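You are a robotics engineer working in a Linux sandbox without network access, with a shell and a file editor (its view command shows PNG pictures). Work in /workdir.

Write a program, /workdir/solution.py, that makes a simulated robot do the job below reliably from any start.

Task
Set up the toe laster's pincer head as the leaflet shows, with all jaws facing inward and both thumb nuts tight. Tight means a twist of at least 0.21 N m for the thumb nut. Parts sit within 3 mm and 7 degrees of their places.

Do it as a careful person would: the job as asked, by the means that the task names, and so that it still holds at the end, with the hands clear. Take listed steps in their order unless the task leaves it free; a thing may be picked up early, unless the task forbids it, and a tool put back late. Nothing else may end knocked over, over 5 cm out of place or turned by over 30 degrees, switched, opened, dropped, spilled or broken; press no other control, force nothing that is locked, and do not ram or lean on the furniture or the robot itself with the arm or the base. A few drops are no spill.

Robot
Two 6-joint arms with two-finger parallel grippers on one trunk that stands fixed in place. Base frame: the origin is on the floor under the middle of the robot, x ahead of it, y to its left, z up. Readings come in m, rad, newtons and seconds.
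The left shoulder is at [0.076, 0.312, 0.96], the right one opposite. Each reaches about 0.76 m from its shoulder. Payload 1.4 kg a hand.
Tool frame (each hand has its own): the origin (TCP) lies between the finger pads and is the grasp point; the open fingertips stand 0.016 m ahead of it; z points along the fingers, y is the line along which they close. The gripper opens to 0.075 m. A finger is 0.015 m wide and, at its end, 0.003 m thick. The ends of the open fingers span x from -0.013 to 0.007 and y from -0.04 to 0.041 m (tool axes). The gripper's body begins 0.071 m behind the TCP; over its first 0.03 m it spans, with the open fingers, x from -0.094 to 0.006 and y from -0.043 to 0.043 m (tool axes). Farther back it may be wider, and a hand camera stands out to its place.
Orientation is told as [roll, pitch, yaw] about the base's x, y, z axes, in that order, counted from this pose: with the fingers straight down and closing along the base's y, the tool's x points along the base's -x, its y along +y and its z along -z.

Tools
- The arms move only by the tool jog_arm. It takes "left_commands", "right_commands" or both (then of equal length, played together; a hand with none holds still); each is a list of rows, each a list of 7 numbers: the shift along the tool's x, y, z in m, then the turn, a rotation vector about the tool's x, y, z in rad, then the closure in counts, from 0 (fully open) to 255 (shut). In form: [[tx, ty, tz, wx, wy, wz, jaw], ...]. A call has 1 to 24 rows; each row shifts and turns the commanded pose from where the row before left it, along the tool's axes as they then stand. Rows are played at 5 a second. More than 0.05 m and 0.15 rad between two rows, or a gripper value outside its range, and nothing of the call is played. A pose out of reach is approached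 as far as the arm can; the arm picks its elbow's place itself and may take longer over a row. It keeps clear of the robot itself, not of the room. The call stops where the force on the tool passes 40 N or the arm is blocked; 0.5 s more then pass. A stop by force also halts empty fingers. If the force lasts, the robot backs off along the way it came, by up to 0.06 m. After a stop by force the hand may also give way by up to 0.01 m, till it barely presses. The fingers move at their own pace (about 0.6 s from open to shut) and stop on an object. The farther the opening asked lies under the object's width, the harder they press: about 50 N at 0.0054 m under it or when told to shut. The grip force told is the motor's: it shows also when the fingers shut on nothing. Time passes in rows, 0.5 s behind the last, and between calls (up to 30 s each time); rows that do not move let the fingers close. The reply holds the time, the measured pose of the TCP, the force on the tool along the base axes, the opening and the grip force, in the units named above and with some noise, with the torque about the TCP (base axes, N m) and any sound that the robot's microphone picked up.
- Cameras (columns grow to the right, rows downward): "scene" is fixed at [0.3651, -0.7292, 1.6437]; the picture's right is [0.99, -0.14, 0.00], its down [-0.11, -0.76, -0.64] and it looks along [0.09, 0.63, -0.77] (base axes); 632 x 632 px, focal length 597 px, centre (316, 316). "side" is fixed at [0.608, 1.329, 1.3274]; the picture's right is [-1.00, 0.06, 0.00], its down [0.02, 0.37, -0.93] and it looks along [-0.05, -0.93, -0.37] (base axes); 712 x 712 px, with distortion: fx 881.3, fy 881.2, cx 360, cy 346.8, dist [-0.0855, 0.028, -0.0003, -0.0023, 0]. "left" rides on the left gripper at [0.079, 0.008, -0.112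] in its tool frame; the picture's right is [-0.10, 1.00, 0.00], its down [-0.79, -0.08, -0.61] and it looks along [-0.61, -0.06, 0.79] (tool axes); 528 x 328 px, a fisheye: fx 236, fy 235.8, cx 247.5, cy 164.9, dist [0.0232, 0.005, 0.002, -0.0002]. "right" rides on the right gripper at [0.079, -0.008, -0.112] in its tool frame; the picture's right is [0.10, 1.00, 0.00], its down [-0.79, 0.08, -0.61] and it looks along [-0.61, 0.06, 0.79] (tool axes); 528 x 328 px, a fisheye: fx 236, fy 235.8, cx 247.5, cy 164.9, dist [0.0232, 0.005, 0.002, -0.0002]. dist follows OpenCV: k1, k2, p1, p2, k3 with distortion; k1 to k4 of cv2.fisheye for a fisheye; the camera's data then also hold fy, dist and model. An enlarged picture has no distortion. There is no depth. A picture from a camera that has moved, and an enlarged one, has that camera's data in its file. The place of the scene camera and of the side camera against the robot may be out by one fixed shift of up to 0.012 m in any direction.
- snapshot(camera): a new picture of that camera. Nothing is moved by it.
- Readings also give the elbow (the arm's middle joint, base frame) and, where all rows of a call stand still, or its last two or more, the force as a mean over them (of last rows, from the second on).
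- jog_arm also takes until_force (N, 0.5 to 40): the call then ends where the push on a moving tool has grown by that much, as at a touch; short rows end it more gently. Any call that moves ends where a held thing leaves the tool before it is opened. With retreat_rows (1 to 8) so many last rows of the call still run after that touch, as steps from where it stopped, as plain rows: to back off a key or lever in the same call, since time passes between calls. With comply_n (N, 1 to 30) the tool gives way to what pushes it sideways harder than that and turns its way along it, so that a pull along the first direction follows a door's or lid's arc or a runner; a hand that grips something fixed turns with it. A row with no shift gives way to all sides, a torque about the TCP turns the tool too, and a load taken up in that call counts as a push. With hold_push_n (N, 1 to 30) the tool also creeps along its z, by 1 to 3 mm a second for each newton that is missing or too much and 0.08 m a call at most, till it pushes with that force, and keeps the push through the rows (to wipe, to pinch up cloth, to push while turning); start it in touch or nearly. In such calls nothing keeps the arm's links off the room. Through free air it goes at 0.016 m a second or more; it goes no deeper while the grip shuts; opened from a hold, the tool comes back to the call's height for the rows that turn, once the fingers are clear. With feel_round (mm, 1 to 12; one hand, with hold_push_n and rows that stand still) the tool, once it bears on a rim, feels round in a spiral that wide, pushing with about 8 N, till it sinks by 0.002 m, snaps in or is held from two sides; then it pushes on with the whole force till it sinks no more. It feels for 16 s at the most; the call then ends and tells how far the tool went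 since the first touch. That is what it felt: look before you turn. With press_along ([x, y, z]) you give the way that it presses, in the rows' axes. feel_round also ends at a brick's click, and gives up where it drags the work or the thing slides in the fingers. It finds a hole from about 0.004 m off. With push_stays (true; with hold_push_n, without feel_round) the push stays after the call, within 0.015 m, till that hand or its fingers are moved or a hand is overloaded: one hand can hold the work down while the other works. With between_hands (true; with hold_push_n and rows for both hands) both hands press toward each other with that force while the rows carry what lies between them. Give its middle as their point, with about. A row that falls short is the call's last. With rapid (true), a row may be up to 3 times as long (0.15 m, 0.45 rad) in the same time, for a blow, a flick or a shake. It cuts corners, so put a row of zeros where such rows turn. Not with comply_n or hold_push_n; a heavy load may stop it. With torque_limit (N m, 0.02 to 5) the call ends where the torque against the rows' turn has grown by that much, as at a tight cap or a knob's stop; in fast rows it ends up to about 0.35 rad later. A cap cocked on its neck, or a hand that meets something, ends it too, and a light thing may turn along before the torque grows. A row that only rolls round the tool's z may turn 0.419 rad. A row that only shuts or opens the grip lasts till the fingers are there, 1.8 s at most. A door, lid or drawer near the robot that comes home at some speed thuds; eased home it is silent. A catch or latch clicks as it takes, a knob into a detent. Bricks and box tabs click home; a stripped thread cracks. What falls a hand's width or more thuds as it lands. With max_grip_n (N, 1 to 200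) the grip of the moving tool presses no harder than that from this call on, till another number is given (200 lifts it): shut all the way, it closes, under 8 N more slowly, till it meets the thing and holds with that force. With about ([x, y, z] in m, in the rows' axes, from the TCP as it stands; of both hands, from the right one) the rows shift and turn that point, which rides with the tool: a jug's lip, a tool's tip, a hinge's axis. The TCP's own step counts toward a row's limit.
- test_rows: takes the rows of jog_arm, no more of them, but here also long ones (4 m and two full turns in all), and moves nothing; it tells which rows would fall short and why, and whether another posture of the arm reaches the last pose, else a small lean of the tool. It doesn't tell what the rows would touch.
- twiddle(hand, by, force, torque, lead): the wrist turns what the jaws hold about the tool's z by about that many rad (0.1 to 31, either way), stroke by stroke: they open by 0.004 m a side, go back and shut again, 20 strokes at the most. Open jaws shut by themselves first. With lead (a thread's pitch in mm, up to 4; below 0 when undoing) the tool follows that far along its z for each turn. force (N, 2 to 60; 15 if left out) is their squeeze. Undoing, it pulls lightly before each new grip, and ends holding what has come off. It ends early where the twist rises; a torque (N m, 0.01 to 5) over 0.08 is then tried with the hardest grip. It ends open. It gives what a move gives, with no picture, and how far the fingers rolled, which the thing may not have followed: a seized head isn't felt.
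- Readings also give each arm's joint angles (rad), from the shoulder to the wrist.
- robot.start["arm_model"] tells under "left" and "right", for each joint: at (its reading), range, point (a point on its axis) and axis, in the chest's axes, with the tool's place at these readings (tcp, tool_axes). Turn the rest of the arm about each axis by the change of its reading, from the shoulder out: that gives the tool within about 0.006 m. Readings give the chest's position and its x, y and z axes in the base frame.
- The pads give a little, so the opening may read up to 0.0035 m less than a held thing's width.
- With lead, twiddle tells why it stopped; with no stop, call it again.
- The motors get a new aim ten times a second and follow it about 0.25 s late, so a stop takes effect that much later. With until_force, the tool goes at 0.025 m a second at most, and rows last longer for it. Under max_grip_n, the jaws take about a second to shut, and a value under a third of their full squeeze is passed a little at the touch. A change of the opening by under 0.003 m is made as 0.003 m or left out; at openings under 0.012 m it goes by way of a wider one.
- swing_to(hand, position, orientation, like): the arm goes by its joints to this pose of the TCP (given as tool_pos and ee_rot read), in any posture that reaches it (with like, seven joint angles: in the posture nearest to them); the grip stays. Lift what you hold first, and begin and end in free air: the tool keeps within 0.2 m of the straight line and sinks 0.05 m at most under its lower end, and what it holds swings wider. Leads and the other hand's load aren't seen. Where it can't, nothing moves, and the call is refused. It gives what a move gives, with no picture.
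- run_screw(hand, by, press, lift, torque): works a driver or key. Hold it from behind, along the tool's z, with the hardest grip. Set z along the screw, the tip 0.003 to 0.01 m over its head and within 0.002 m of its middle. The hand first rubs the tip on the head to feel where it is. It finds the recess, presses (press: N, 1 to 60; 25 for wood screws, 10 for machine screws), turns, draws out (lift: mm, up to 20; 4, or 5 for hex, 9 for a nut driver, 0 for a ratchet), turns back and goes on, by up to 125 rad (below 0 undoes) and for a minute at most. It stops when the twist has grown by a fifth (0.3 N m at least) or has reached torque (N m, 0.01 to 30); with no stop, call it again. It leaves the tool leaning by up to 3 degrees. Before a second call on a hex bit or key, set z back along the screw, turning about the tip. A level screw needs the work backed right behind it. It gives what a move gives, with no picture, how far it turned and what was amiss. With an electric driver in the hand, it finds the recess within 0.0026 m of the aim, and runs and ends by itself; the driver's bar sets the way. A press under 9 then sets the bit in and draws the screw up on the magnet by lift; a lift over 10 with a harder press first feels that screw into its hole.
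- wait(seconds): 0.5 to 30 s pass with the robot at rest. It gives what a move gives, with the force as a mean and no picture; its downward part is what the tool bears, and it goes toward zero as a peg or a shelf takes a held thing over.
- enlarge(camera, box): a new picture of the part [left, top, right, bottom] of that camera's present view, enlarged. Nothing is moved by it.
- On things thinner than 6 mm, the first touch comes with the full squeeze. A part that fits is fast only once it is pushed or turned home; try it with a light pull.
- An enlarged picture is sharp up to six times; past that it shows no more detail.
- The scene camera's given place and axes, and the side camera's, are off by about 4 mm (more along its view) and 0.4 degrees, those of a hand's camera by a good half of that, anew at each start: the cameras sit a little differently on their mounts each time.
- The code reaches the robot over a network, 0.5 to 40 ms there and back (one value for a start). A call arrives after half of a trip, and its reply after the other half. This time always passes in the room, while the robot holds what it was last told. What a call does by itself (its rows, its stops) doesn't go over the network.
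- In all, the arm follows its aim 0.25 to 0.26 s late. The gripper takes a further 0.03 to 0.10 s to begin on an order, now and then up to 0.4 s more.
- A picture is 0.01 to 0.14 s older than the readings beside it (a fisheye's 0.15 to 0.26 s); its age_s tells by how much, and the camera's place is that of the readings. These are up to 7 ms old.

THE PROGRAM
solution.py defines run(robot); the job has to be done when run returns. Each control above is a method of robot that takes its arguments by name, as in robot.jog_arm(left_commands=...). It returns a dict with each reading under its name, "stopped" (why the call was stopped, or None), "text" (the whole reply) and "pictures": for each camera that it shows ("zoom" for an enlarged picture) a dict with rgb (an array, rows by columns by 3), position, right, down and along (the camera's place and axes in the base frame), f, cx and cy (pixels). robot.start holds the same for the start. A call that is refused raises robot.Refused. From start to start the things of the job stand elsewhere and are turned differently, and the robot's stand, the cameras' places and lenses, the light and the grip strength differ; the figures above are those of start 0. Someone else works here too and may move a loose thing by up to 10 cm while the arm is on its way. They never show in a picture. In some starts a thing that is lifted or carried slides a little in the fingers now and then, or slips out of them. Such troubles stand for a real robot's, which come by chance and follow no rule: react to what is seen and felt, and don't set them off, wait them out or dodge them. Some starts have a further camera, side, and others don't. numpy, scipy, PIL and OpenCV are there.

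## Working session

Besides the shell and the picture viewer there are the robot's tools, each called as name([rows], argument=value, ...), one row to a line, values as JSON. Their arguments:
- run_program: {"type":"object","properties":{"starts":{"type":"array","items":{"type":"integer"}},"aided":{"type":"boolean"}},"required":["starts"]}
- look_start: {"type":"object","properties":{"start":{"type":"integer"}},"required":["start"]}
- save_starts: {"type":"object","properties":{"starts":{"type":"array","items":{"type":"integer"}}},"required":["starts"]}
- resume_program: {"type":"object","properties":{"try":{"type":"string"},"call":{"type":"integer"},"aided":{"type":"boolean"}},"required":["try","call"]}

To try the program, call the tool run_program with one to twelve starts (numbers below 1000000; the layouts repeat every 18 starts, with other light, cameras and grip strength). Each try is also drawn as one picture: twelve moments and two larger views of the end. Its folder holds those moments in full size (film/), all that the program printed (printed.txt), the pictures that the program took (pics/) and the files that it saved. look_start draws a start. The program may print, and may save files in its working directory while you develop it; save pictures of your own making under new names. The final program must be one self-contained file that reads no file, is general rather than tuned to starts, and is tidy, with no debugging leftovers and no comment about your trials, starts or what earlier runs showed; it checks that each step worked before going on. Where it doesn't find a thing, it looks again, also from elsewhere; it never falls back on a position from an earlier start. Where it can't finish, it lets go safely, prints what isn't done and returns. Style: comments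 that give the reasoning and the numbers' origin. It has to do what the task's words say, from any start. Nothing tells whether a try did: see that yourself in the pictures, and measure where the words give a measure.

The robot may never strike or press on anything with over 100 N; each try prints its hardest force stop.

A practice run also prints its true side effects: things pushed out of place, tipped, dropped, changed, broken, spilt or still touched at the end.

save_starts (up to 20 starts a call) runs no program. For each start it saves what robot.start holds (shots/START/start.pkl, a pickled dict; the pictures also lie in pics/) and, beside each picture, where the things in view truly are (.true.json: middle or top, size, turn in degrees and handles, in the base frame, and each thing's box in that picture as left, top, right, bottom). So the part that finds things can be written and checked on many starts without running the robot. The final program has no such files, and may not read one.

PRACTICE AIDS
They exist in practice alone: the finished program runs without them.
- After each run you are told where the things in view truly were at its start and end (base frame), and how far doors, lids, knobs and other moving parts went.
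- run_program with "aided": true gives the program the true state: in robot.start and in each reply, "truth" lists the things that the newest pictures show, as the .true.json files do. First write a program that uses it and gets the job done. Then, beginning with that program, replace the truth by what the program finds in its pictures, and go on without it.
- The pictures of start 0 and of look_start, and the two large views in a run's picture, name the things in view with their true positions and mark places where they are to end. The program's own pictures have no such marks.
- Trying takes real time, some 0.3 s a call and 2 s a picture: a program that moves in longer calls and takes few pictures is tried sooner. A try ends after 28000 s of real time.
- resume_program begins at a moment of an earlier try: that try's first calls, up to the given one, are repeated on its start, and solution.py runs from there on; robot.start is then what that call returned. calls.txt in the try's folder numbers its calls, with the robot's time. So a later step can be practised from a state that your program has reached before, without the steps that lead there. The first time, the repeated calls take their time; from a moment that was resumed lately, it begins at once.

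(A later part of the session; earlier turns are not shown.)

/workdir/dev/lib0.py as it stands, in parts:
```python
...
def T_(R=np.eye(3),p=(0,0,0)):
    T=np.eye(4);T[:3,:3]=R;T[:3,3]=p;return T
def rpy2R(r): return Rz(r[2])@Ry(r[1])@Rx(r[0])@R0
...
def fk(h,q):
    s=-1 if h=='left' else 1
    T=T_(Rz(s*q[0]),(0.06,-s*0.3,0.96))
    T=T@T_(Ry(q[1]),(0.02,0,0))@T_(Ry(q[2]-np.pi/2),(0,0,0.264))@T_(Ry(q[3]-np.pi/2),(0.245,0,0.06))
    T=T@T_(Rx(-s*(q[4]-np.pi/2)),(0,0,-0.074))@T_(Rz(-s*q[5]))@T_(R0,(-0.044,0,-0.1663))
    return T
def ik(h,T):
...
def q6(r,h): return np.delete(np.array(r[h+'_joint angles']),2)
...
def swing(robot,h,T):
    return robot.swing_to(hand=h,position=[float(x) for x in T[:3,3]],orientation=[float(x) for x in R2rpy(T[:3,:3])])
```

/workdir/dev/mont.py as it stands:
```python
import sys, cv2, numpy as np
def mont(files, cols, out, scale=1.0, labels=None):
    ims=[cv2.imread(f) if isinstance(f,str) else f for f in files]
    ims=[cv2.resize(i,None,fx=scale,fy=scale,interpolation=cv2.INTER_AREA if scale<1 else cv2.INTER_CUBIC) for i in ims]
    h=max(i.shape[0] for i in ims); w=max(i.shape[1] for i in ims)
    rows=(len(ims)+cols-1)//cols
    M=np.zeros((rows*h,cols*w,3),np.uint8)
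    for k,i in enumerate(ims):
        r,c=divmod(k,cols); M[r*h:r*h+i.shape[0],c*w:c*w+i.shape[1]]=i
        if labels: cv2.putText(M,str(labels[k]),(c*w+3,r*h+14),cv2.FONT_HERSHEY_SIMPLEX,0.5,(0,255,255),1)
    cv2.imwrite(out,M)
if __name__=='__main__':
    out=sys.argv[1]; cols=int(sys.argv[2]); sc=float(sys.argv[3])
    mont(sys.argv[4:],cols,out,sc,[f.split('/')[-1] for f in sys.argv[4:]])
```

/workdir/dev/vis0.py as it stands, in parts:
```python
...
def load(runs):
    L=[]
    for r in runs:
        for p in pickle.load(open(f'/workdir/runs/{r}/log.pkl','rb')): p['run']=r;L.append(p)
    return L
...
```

View /workdir/view/a.png

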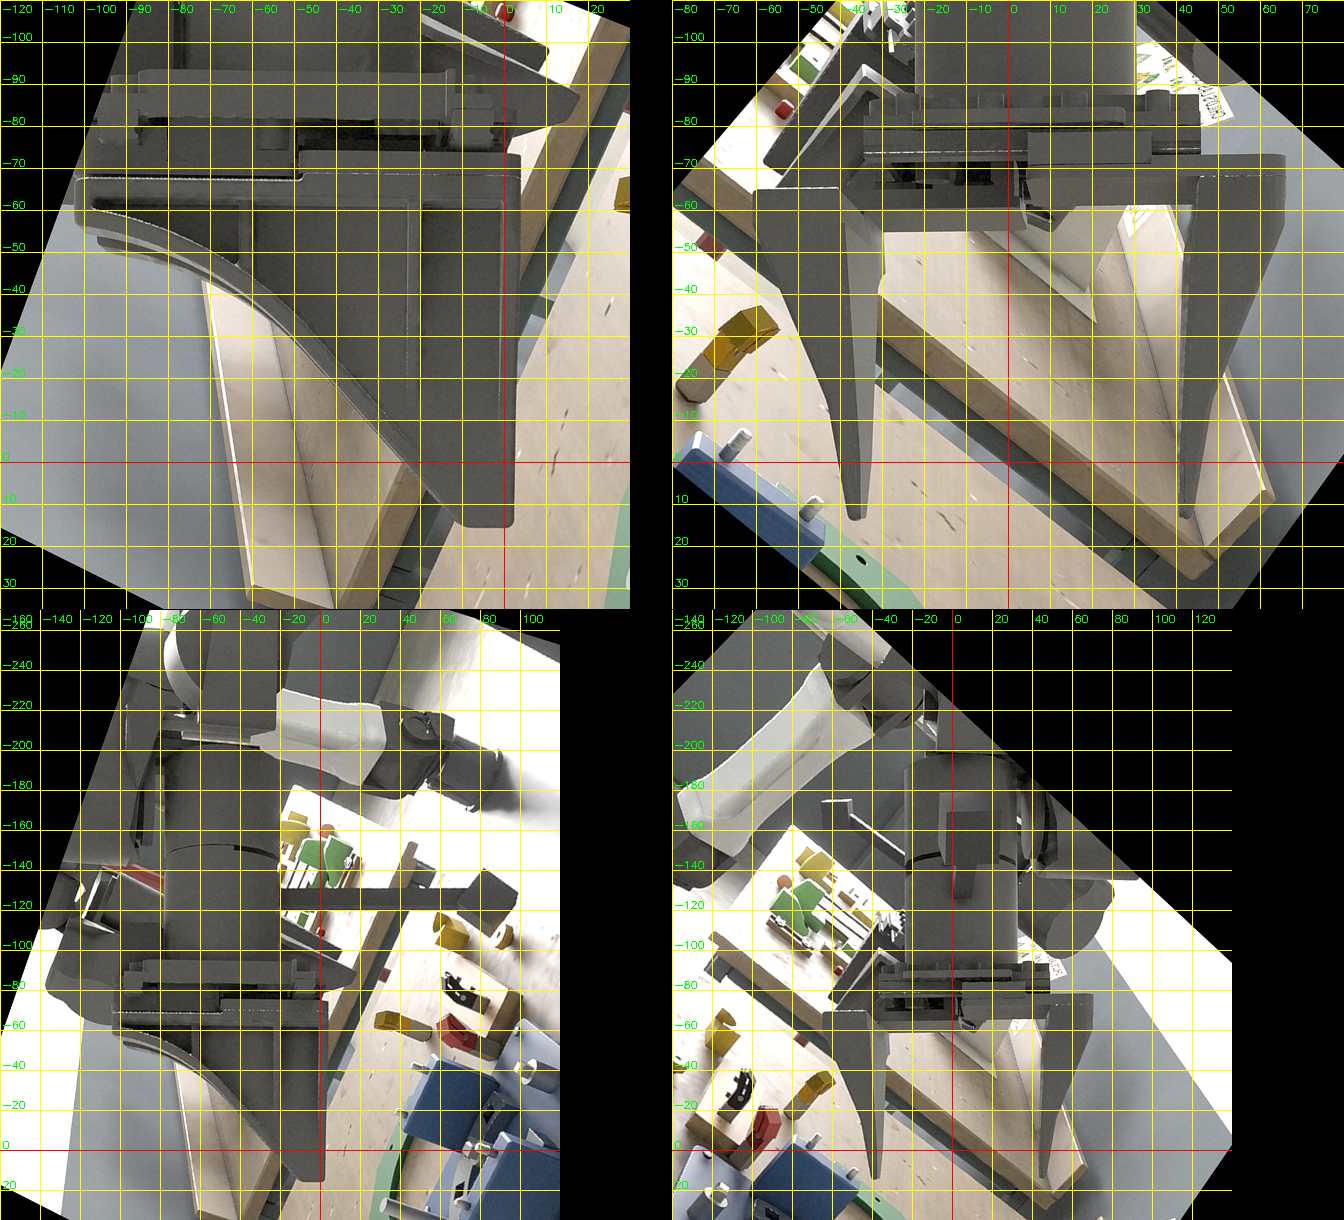

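```bash
cd /workdir && cat > solution.py <<'E'
import sys, os, time
sys.path.insert(0,'/workdir/dev')
from lib0 import *
def run(robot):
    h='right';out=open('o.txt','w')
    def P(*a): print(*a,file=out,flush=True)
    def f(v): return ' '.join('%5.1f'%x for x in v)
    st={}
    def to(*qs,hold=0,**kw):
        rows=[]
        for q in qs:
            T2=fk(h,q);D=np.linalg.inv(st['T'])@T2;st['T']=T2
            rows.append([float(x) for x in [*D[:3,3],*Rot.from_matrix(D[:3,:3]).as_rotvec(),0]])
        return robot.jog_arm(**{h+'_commands':rows+[[0]*7]*hold},**kw)
    for T in (T_(rpy2R([0,0,0.3]),(0.38,-0.15,0.93)),T_(rpy2R([0,-0.7,0.3]),(0.62,-0.1,0.93))):
        r=swing(robot,h,T);q=ik(h,T);st['T']=T
        P('swing',f((q6(r,h)-q)*1000))
        for w in (1,3,6): r=robot.wait(seconds=w);P('wait',w,f((q6(r,h)-q)*1000))
        q0=q.copy()
        for d in [.03,.002,.002,.002,.002,.002,-.008,-.008,-.004,-.002,-.002,-.002,-.002,-.002,-.002,-.03,.04,-.04,.04,-.025,.025,-.02,.02]:
            q=q+d;r=to(q);qq=q6(r,h)
            P('%6.1f'%(d*1000),f((qq-q0)*1000),'|',f((q-qq)*1000))
        for w in (1,3,6): r=robot.wait(seconds=w);P('wait',w,f((q-q6(r,h))*1000))
        for d,n in ((-.04,4),(.04,4),(-.04,12),(.04,12),(-.1,4),(.1,4)):
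            r=to(*[q+d*(i+1)/n for i in range(n)]);q=q+d;P('ramp',d,n,f((q-q6(r,h))*1000))
E
```

```text
(no output)
```

run_program(starts=[5])

```text
start 5: the program ran to its end; ended at 106 s after 72 calls; force stops 0; side effects: none; picture: runs/009_start5/film.png
truly, at the start (base frame, m): toe pincer middle [0.309, -0.224, 0.777], turned -58.0 degrees; corner pincer middle [0.465, 0.298, 0.777], turned 146.0 degrees; corner pincer middle [0.36, -0.437, 0.777], turned 40.0 degrees; side pincer middle [0.221, 0.323, 0.783], turned -85.0 degrees; side pincer middle [0.27, -0.263, 0.783], turned -89.0 degrees; side pincer middle [0.23, 0.232, 0.783], turned -85.0 degrees; side pincer middle [0.234, 0.186, 0.783], turned -85.0 degrees; insole pad middle [0.428, 0.17, 0.75], turned 79.0 degrees; last guide middle [0.232, -0.483, 0.759], turned 79.0 degrees; wiper plate middle [0.365, 0.365, 0.745], turned 173.0 degrees; wiper plate middle [0.506, -0.315, 0.745], turned 96.0 degrees; thumb nut middle [0.443, 0.232, 0.748], turned -90.0 degrees; thumb nut middle [0.201, -0.33, 0.748], turned 71.0 degrees; pincer holder middle [0.232, 0.255, 0.75], turned -85.0 degrees; pincer holder middle [0.276, -0.318, 0.75], turned -89.0 degrees; leaflet middle [0.66, 0.028, 0.873], turned -93.0 degrees
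truly, at the end (base frame, m): toe pincer middle [0.309, -0.224, 0.777], turned -58.0 degrees; corner pincer middle [0.465, 0.298, 0.777], turned 146.0 degrees; corner pincer middle [0.36, -0.437, 0.777], turned 40.0 degrees; side pincer middle [0.221, 0.323, 0.783], turned -85.0 degrees; side pincer middle [0.27, -0.263, 0.783], turned -89.0 degrees; side pincer middle [0.23, 0.232, 0.783], turned -85.0 degrees; side pincer middle [0.234, 0.186, 0.783], turned -85.0 degrees; insole pad middle [0.428, 0.17, 0.75], turned 79.0 degrees; last guide middle [0.232, -0.483, 0.759], turned 79.0 degrees; wiper plate middle [0.365, 0.365, 0.745], turned 173.0 degrees; wiper plate middle [0.506, -0.315, 0.745], turned 96.0 degrees; thumb nut middle [0.443, 0.232, 0.748], turned -90.0 degrees; thumb nut middle [0.201, -0.33, 0.748], turned 71.0 degrees; leaflet middle [0.66, 0.028, 0.873], turned -93.0 degrees; pincer holder middle [0.232, 0.255, 0.75], turned -85.0 degrees; pincer holder middle [0.276, -0.318, 0.75], turned -89.0 degrees
```

```bash
cd /workdir && cat runs/009_start5/o.txt; python3 -c "
import json,glob
for i in (3,5,21,23):
  for f in glob.glob(f'shots/{i}/pics/*.true.json'):
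    for t in json.load(open(f))['things']:
        if t['name']=='leaflet': print(t)
"
```

```text
swing  -1.1 -11.4 -10.2  11.0   7.2   9.9
wait 1  -2.1 -11.4  -1.2   6.0   9.2   7.9
wait 3  -2.1 -11.4  -1.2   6.0   9.2   7.9
wait 6  -2.1 -11.4  -1.2   6.0   9.2   7.9
  30.0  26.9  14.6  24.8  20.0  22.2  21.9 |   3.1  15.4   5.2  10.0   7.8   8.1
   2.0  26.9  14.6  33.8  18.0  24.2  28.9 |   5.1  17.4  -1.8  14.0   7.8   3.1
   2.0  30.9  21.6  31.8  23.0  26.2  28.9 |   3.1  12.4   2.2  11.0   7.8   5.1
   2.0  33.9  21.6  36.8  23.0  26.2  26.9 |   2.1  14.4  -0.8  13.0   9.8   9.1
   2.0  33.9  28.6  38.8  30.0  28.2  31.9 |   4.1   9.4  -0.8   8.0   9.8   6.1
   2.0  33.9  27.6  43.8  30.0  26.2  31.9 |   6.1  12.4  -3.8  10.0  13.8   8.1
  -8.0  30.9  28.6  41.8  32.0  26.2  31.9 |   1.1   3.4  -9.8  -0.0   5.8   0.1
  -8.0  26.9  28.6  29.8  27.0  22.2  30.9 |  -2.9  -4.6  -5.8  -3.0   1.8  -6.9
  -4.0  25.9  28.6  29.8  27.0  22.2  30.9 |  -5.9  -8.6  -9.8  -7.0  -2.2 -10.9
  -2.0  21.9  28.6  24.8  28.0  22.2  24.9 |  -3.9 -10.6  -6.8 -10.0  -4.2  -6.9
  -2.0  19.9  28.6  24.8  21.0  22.2  24.9 |  -3.9 -12.6  -8.8  -5.0  -6.2  -8.9
  -2.0  19.9  28.6  20.8  21.0  22.2  24.9 |  -5.9 -14.6  -6.8  -7.0  -8.2 -10.9
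  -2.0  12.9  27.6  20.8  20.0  17.2  23.9 |  -0.9 -15.6  -8.8  -8.0  -5.2 -11.9
  -2.0  14.9  25.6  19.8  20.0  17.2  19.9 |  -4.9 -15.6  -9.8 -10.0  -7.2  -9.9
  -2.0  11.9  20.6  17.8  16.0  14.2  10.9 |  -3.9 -12.6  -9.8  -8.0  -6.2  -2.9
 -30.0 -18.1  -2.4 -15.2 -10.0 -11.8 -11.1 |  -3.9 -19.6  -6.8 -12.0 -10.2 -10.9
  40.0  12.9   2.6   6.8   9.0  12.2  12.9 |   5.1  15.4  11.2   9.0   5.8   5.1
 -40.0 -16.1   0.6 -13.2  -8.0 -15.8 -15.1 |  -5.9 -22.6  -8.8 -14.0  -6.2  -6.9
  40.0  12.9   6.6   3.8  13.0  10.2  10.9 |   5.1  11.4  14.2   5.0   7.8   7.1
 -25.0  -2.1   6.6   1.8  -1.0  -1.8   0.9 |  -4.9 -13.6  -8.8  -6.0  -5.2  -7.9
  25.0  11.9   6.6  12.8   7.0  10.2  10.9 |   6.1  11.4   5.2  11.0   7.8   7.1
 -20.0   4.9   6.6   8.8   4.0   3.2   3.9 |  -6.9  -8.6 -10.8  -6.0  -5.2  -5.9
  20.0  11.9   6.6  10.8  13.0  10.2  10.9 |   6.1  11.4   7.2   5.0   7.8   7.1
wait 1   6.1  10.4   7.2   5.0   8.8   7.1
wait 3   6.1  10.4   5.2   5.0   8.8   7.1
wait 6   6.1  10.4   5.2   5.0   7.8   7.1
ramp -0.04 4  -3.9 -19.6  -4.8 -17.0  -6.2  -4.9
ramp 0.04 4   5.1  15.4   4.2  14.0  10.8   7.1
ramp -0.04 12  -3.9 -19.6  -6.8 -14.0  -4.2  -6.9
ramp 0.04 12   1.1  15.4   2.2  14.0   8.8   7.1
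ramp -0.1 4  -2.9 -16.6  -8.8 -13.0  -8.2  -5.9
ramp 0.1 4   3.1  10.4  12.2   5.0   7.8  10.1
swing   1.9 -12.1 -10.2  20.2 -12.4  11.4
wait 1  -0.1 -12.1 -22.2  20.2 -12.4  11.4
wait 3  -0.1 -12.1 -22.2  20.2 -12.4  11.4
wait 6  -0.1 -10.1 -21.2  18.2 -12.4   9.4
  30.0  24.9  11.9  34.8  15.2  18.6  21.4 |   5.1  18.1  -4.8  14.8  11.4   8.6
   2.0  27.9  11.9  38.8  15.2  22.6  25.4 |   4.1  20.1  -6.8  16.8   9.4   6.6
   2.0  29.9  20.9  31.8  29.2  25.6  25.4 |   4.1  13.1   2.2   4.8   8.4   8.6
   2.0  32.9  22.9  33.8  29.2  29.6  27.4 |   3.1  13.1   2.2   6.8   6.4   8.6
   2.0  32.9  25.9  33.8  31.2  31.6  27.4 |   5.1  12.1   4.2   6.8   6.4  10.6
   2.0  36.9  24.9  41.8  29.2  32.6  28.4 |   3.1  15.1  -1.8  10.8   7.4  11.6
  -8.0  32.9  25.9  34.8  32.2  31.6  28.4 |  -0.9   6.1  -2.8  -0.2   0.4   3.6
  -8.0  27.9  27.9  27.8  34.2  27.6  28.4 |  -3.9  -3.9  -3.8 -10.2  -3.6  -4.4
  -4.0  22.9  29.9  15.8  34.2  27.6  27.4 |  -2.9  -9.9   4.2 -14.2  -7.6  -7.4
  -2.0  20.9  27.9  17.8  25.2  25.6  25.4 |  -2.9  -9.9   0.2  -7.2  -7.6  -7.4
  -2.0  18.9  31.9  12.8  29.2  24.6  25.4 |  -2.9 -15.9   3.2 -13.2  -8.6  -9.4
  -2.0  17.9  29.9  12.8  24.2  22.6  23.4 |  -3.9 -15.9   1.2 -10.2  -8.6  -9.4
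  -2.0  13.9  31.9   1.8  24.2  20.6  21.4 |  -1.9 -19.9  10.2 -12.2  -8.6  -9.4
  -2.0  11.9  29.9   5.8  20.2  15.6  18.4 |  -1.9 -19.9   4.2 -10.2  -5.6  -8.4
  -2.0  10.9  25.9   5.8  10.2  13.6  13.4 |  -2.9 -17.9   2.2  -2.2  -5.6  -5.4
 -30.0 -17.1   8.9 -29.2  -5.8 -10.4 -16.6 |  -4.9 -30.9   7.2 -16.2 -11.6  -5.4
  40.0  15.9   3.9  13.8  10.2  11.6  11.4 |   2.1  14.1   4.2   7.8   6.4   6.6
 -40.0 -19.1  11.9 -28.2   3.2 -17.4 -13.6 |  -2.9 -33.9   6.2 -25.2  -4.6  -8.4
  40.0  11.9   4.9  -1.2  15.2   8.6   9.4 |   6.1  13.1  19.2   2.8   9.4   8.6
 -25.0  -2.1   8.9 -10.2   6.2  -3.4  -4.6 |  -4.9 -15.9   3.2 -13.2  -3.6  -2.4
  25.0  13.9   6.9  13.8  11.2  11.6   7.4 |   4.1  11.1   4.2   6.8   6.4  10.6
 -20.0   4.9  10.9   5.8  11.2   1.6   4.4 |  -6.9 -12.9  -7.8 -13.2  -3.6  -6.4
  20.0  13.9   3.9  13.8  15.2  13.6  13.4 |   4.1  14.1   4.2   2.8   4.4   4.6
wait 1   4.1  13.1   2.2   2.8   4.4   4.6
wait 3   4.1  13.1   2.2   2.8   4.4   4.6
wait 6   4.1  13.1   0.2   2.8   4.4   4.6
ramp -0.04 4  -4.9 -16.9  -7.8  -4.2 -12.6  -7.4
ramp 0.04 4   2.1   9.1   5.2   0.8   9.4   6.6
ramp -0.04 12  -4.9 -30.9   2.2 -19.2 -11.6  -5.4
ramp 0.04 12   4.1  14.1   4.2   9.8   9.4   6.6
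ramp -0.1 4  -1.9 -11.9 -20.8  -1.2 -10.6  -7.4
ramp 0.1 4   6.1  14.1   5.2  14.8   9.4   8.6
{'name': 'leaflet', 'centre': [0.705, -0.133, 0.873], 'size': [0.42, 0.193, 0.265], 'yaw': -89.0, 'tilt': 0, 'foot_top_z': [0.74, 1.005], 'box': [428, 255, 603, 427]}
{'name': 'leaflet', 'centre': [0.705, -0.133, 0.873], 'size': [0.42, 0.193, 0.265], 'yaw': -89.0, 'tilt': 0, 'foot_top_z': [0.74, 1.005], 'box': [402, 113, 632, 415]}
{'name': 'leaflet', 'centre': [0.705, -0.133, 0.873], 'size': [0.42, 0.193, 0.265], 'yaw': -89.0, 'tilt': 0, 'foot_top_z': [0.74, 1.005], 'box': [127, 191, 337, 327]}
{'name': 'leaflet', 'centre': [0.705, -0.133, 0.873], 'size': [0.42, 0.193, 0.265], 'yaw': -89.0, 'tilt': 0, 'foot_top_z': [0.74, 1.005], 'box': [91, 204, 266, 344]}
{'name': 'leaflet', 'centre': [0.66, 0.028, 0.873], 'size': [0.42, 0.193, 0.265], 'yaw': -93.0, 'tilt': 0, 'foot_top_z': [0.74, 1.005], 'box': [-17, 124, 216, 398]}
{'name': 'leaflet', 'centre': [0.66, 0.028, 0.873], 'size': [0.42, 0.193, 0.265], 'yaw': -93.0, 'tilt': 0, 'foot_top_z': [0.74, 1.005], 'box': [413, 213, 632, 508]}
{'name': 'leaflet', 'centre': [0.66, 0.028, 0.873], 'size': [0.42, 0.193, 0.265], 'yaw': -93.0, 'tilt': 0, 'foot_top_z': [0.74, 1.005], 'box': [183, 178, 363, 316]}
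{'name': 'leaflet', 'centre': [0.66, 0.028, 0.873], 'size': [0.42, 0.193, 0.265], 'yaw': -93.0, 'tilt': 0, 'foot_top_z': [0.74, 1.005], 'box': [87, 182, 298, 328]}
{'name': 'leaflet', 'centre': [0.705, -0.133, 0.873], 'size': [0.42, 0.193, 0.265], 'yaw': -89.0, 'tilt': 0, 'foot_top_z': [0.74, 1.005], 'box': [427, 192, 663, 435]}
{'name': 'leaflet', 'centre': [0.705, -0.133, 0.873], 'size': [0.42, 0.193, 0.265], 'yaw': -89.0, 'tilt': 0, 'foot_top_z': [0.74, 1.005], 'box': [266, 401, 602, 632]}
{'name': 'leaflet', 'centre': [0.705, -0.133, 0.873], 'size': [0.42, 0.193, 0.265], 'yaw': -89.0, 'tilt': 0, 'foot_top_z': [0.74, 1.005], 'box': [177, 185, 373, 329]}
{'name': 'leaflet', 'centre': [0.705, -0.133, 0.873], 'size': [0.42, 0.193, 0.265], 'yaw': -89.0, 'tilt': 0, 'foot_top_z': [0.74, 1.005], 'box': [98, 200, 273, 342]}
{'name': 'leaflet', 'centre': [0.66, 0.028, 0.873], 'size': [0.42, 0.193, 0.265], 'yaw': -93.0, 'tilt': 0, 'foot_top_z': [0.74, 1.005], 'box': [-7, 146, 291, 422]}
{'name': 'leaflet', 'centre': [0.66, 0.028, 0.873], 'size': [0.42, 0.193, 0.265], 'yaw': -93.0, 'tilt': 0, 'foot_top_z': [0.74, 1.005], 'box': [0, 285, 232, 584]}
{'name': 'leaflet', 'centre': [0.66, 0.028, 0.873], 'size': [0.42, 0.193, 0.265], 'yaw': -93.0, 'tilt': 0, 'foot_top_z': [0.74, 1.005], 'box': [192, 180, 377, 316]}
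{'name': 'leaflet', 'centre': [0.66, 0.028, 0.873], 'size': [0.42, 0.193, 0.265], 'yaw': -93.0, 'tilt': 0, 'foot_top_z': [0.74, 1.005], 'box': [86, 183, 298, 328]}
```

```bash
cd /workdir/dev && export OMP_NUM_THREADS=1 OPENBLAS_NUM_THREADS=1 && cat > /tmp/a.py <<'E'
import sys; sys.path.insert(0,'/workdir/dev')
from vis0 import *
L=load(['006_start5','006_start15'])
sel=[p for p in L if 'pincer' in p['tag'][0] and 'holder' not in p['tag'][0]]
print([(i,p['tag'][0][:4],p['tag'][1],round(p['f'])) for i,p in enumerate(sel)])
def br(im): return (255*(im[...,::-1]/255.)**0.75).astype(np.uint8)
mont([cv2.resize(br(p['rgb']),(230,230),interpolation=cv2.INTER_AREA) for p in sel[:40]],8,'/workdir/view/a.png',labels=list(range(40)))
E
python3 /tmp/a.py | cut -c1-1500
```

```text
[(0, 'toe ', 'scene', 8266), (1, 'corn', 'scene', 9826), (2, 'corn', 'scene', 7335), (3, 'side', 'scene', 10416), (4, 'side', 'scene', 8137), (5, 'side', 'scene', 10015), (6, 'side', 'scene', 9826), (7, 'toe ', 'side', 8368), (8, 'corn', 'side', 5299), (9, 'corn', 'side', 9242), (10, 'side', 'side', 5039), (11, 'side', 'side', 8492), (12, 'side', 'side', 5630), (13, 'side', 'side', 5862), (14, 'toe ', 'right', 840), (15, 'toe ', 'right', 877), (16, 'toe ', 'right', 877), (17, 'toe ', 'right', 910), (18, 'corn', 'right', 852), (19, 'corn', 'right', 885), (20, 'corn', 'right', 877), (21, 'corn', 'right', 926), (22, 'side', 'right', 845), (23, 'side', 'right', 860), (24, 'side', 'right', 905), (25, 'side', 'right', 813), (26, 'corn', 'left', 855), (27, 'corn', 'left', 879), (28, 'corn', 'left', 886), (29, 'corn', 'left', 916), (30, 'toe ', 'scene', 6474), (31, 'corn', 'scene', 7740), (32, 'corn', 'scene', 6139), (33, 'side', 'scene', 8092), (34, 'side', 'scene', 6718), (35, 'side', 'scene', 7912), (36, 'side',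 'scene', 7740), (37, 'toe ', 'side', 6151), (38, 'corn', 'side', 9188), (39, 'corn', 'side', 4392), (40, 'side', 'side', 9354), (41, 'side', 'side', 5906), (42, 'side', 'side', 8951), (43, 'side', 'side', 8784), (44, 'toe ', 'right', 838), (45, 'toe ', 'right', 876), (46, 'toe ', 'right', 866), (47, 'toe ', 'right', 917), (48, 'corn', 'right', 876), (49, 'corn', 'right', 864), (50, 'side', 'right', 849), (51, 'corn', 'left', 851), (52, 'corn', 'left', 876), (53, 'corn', 'l
```

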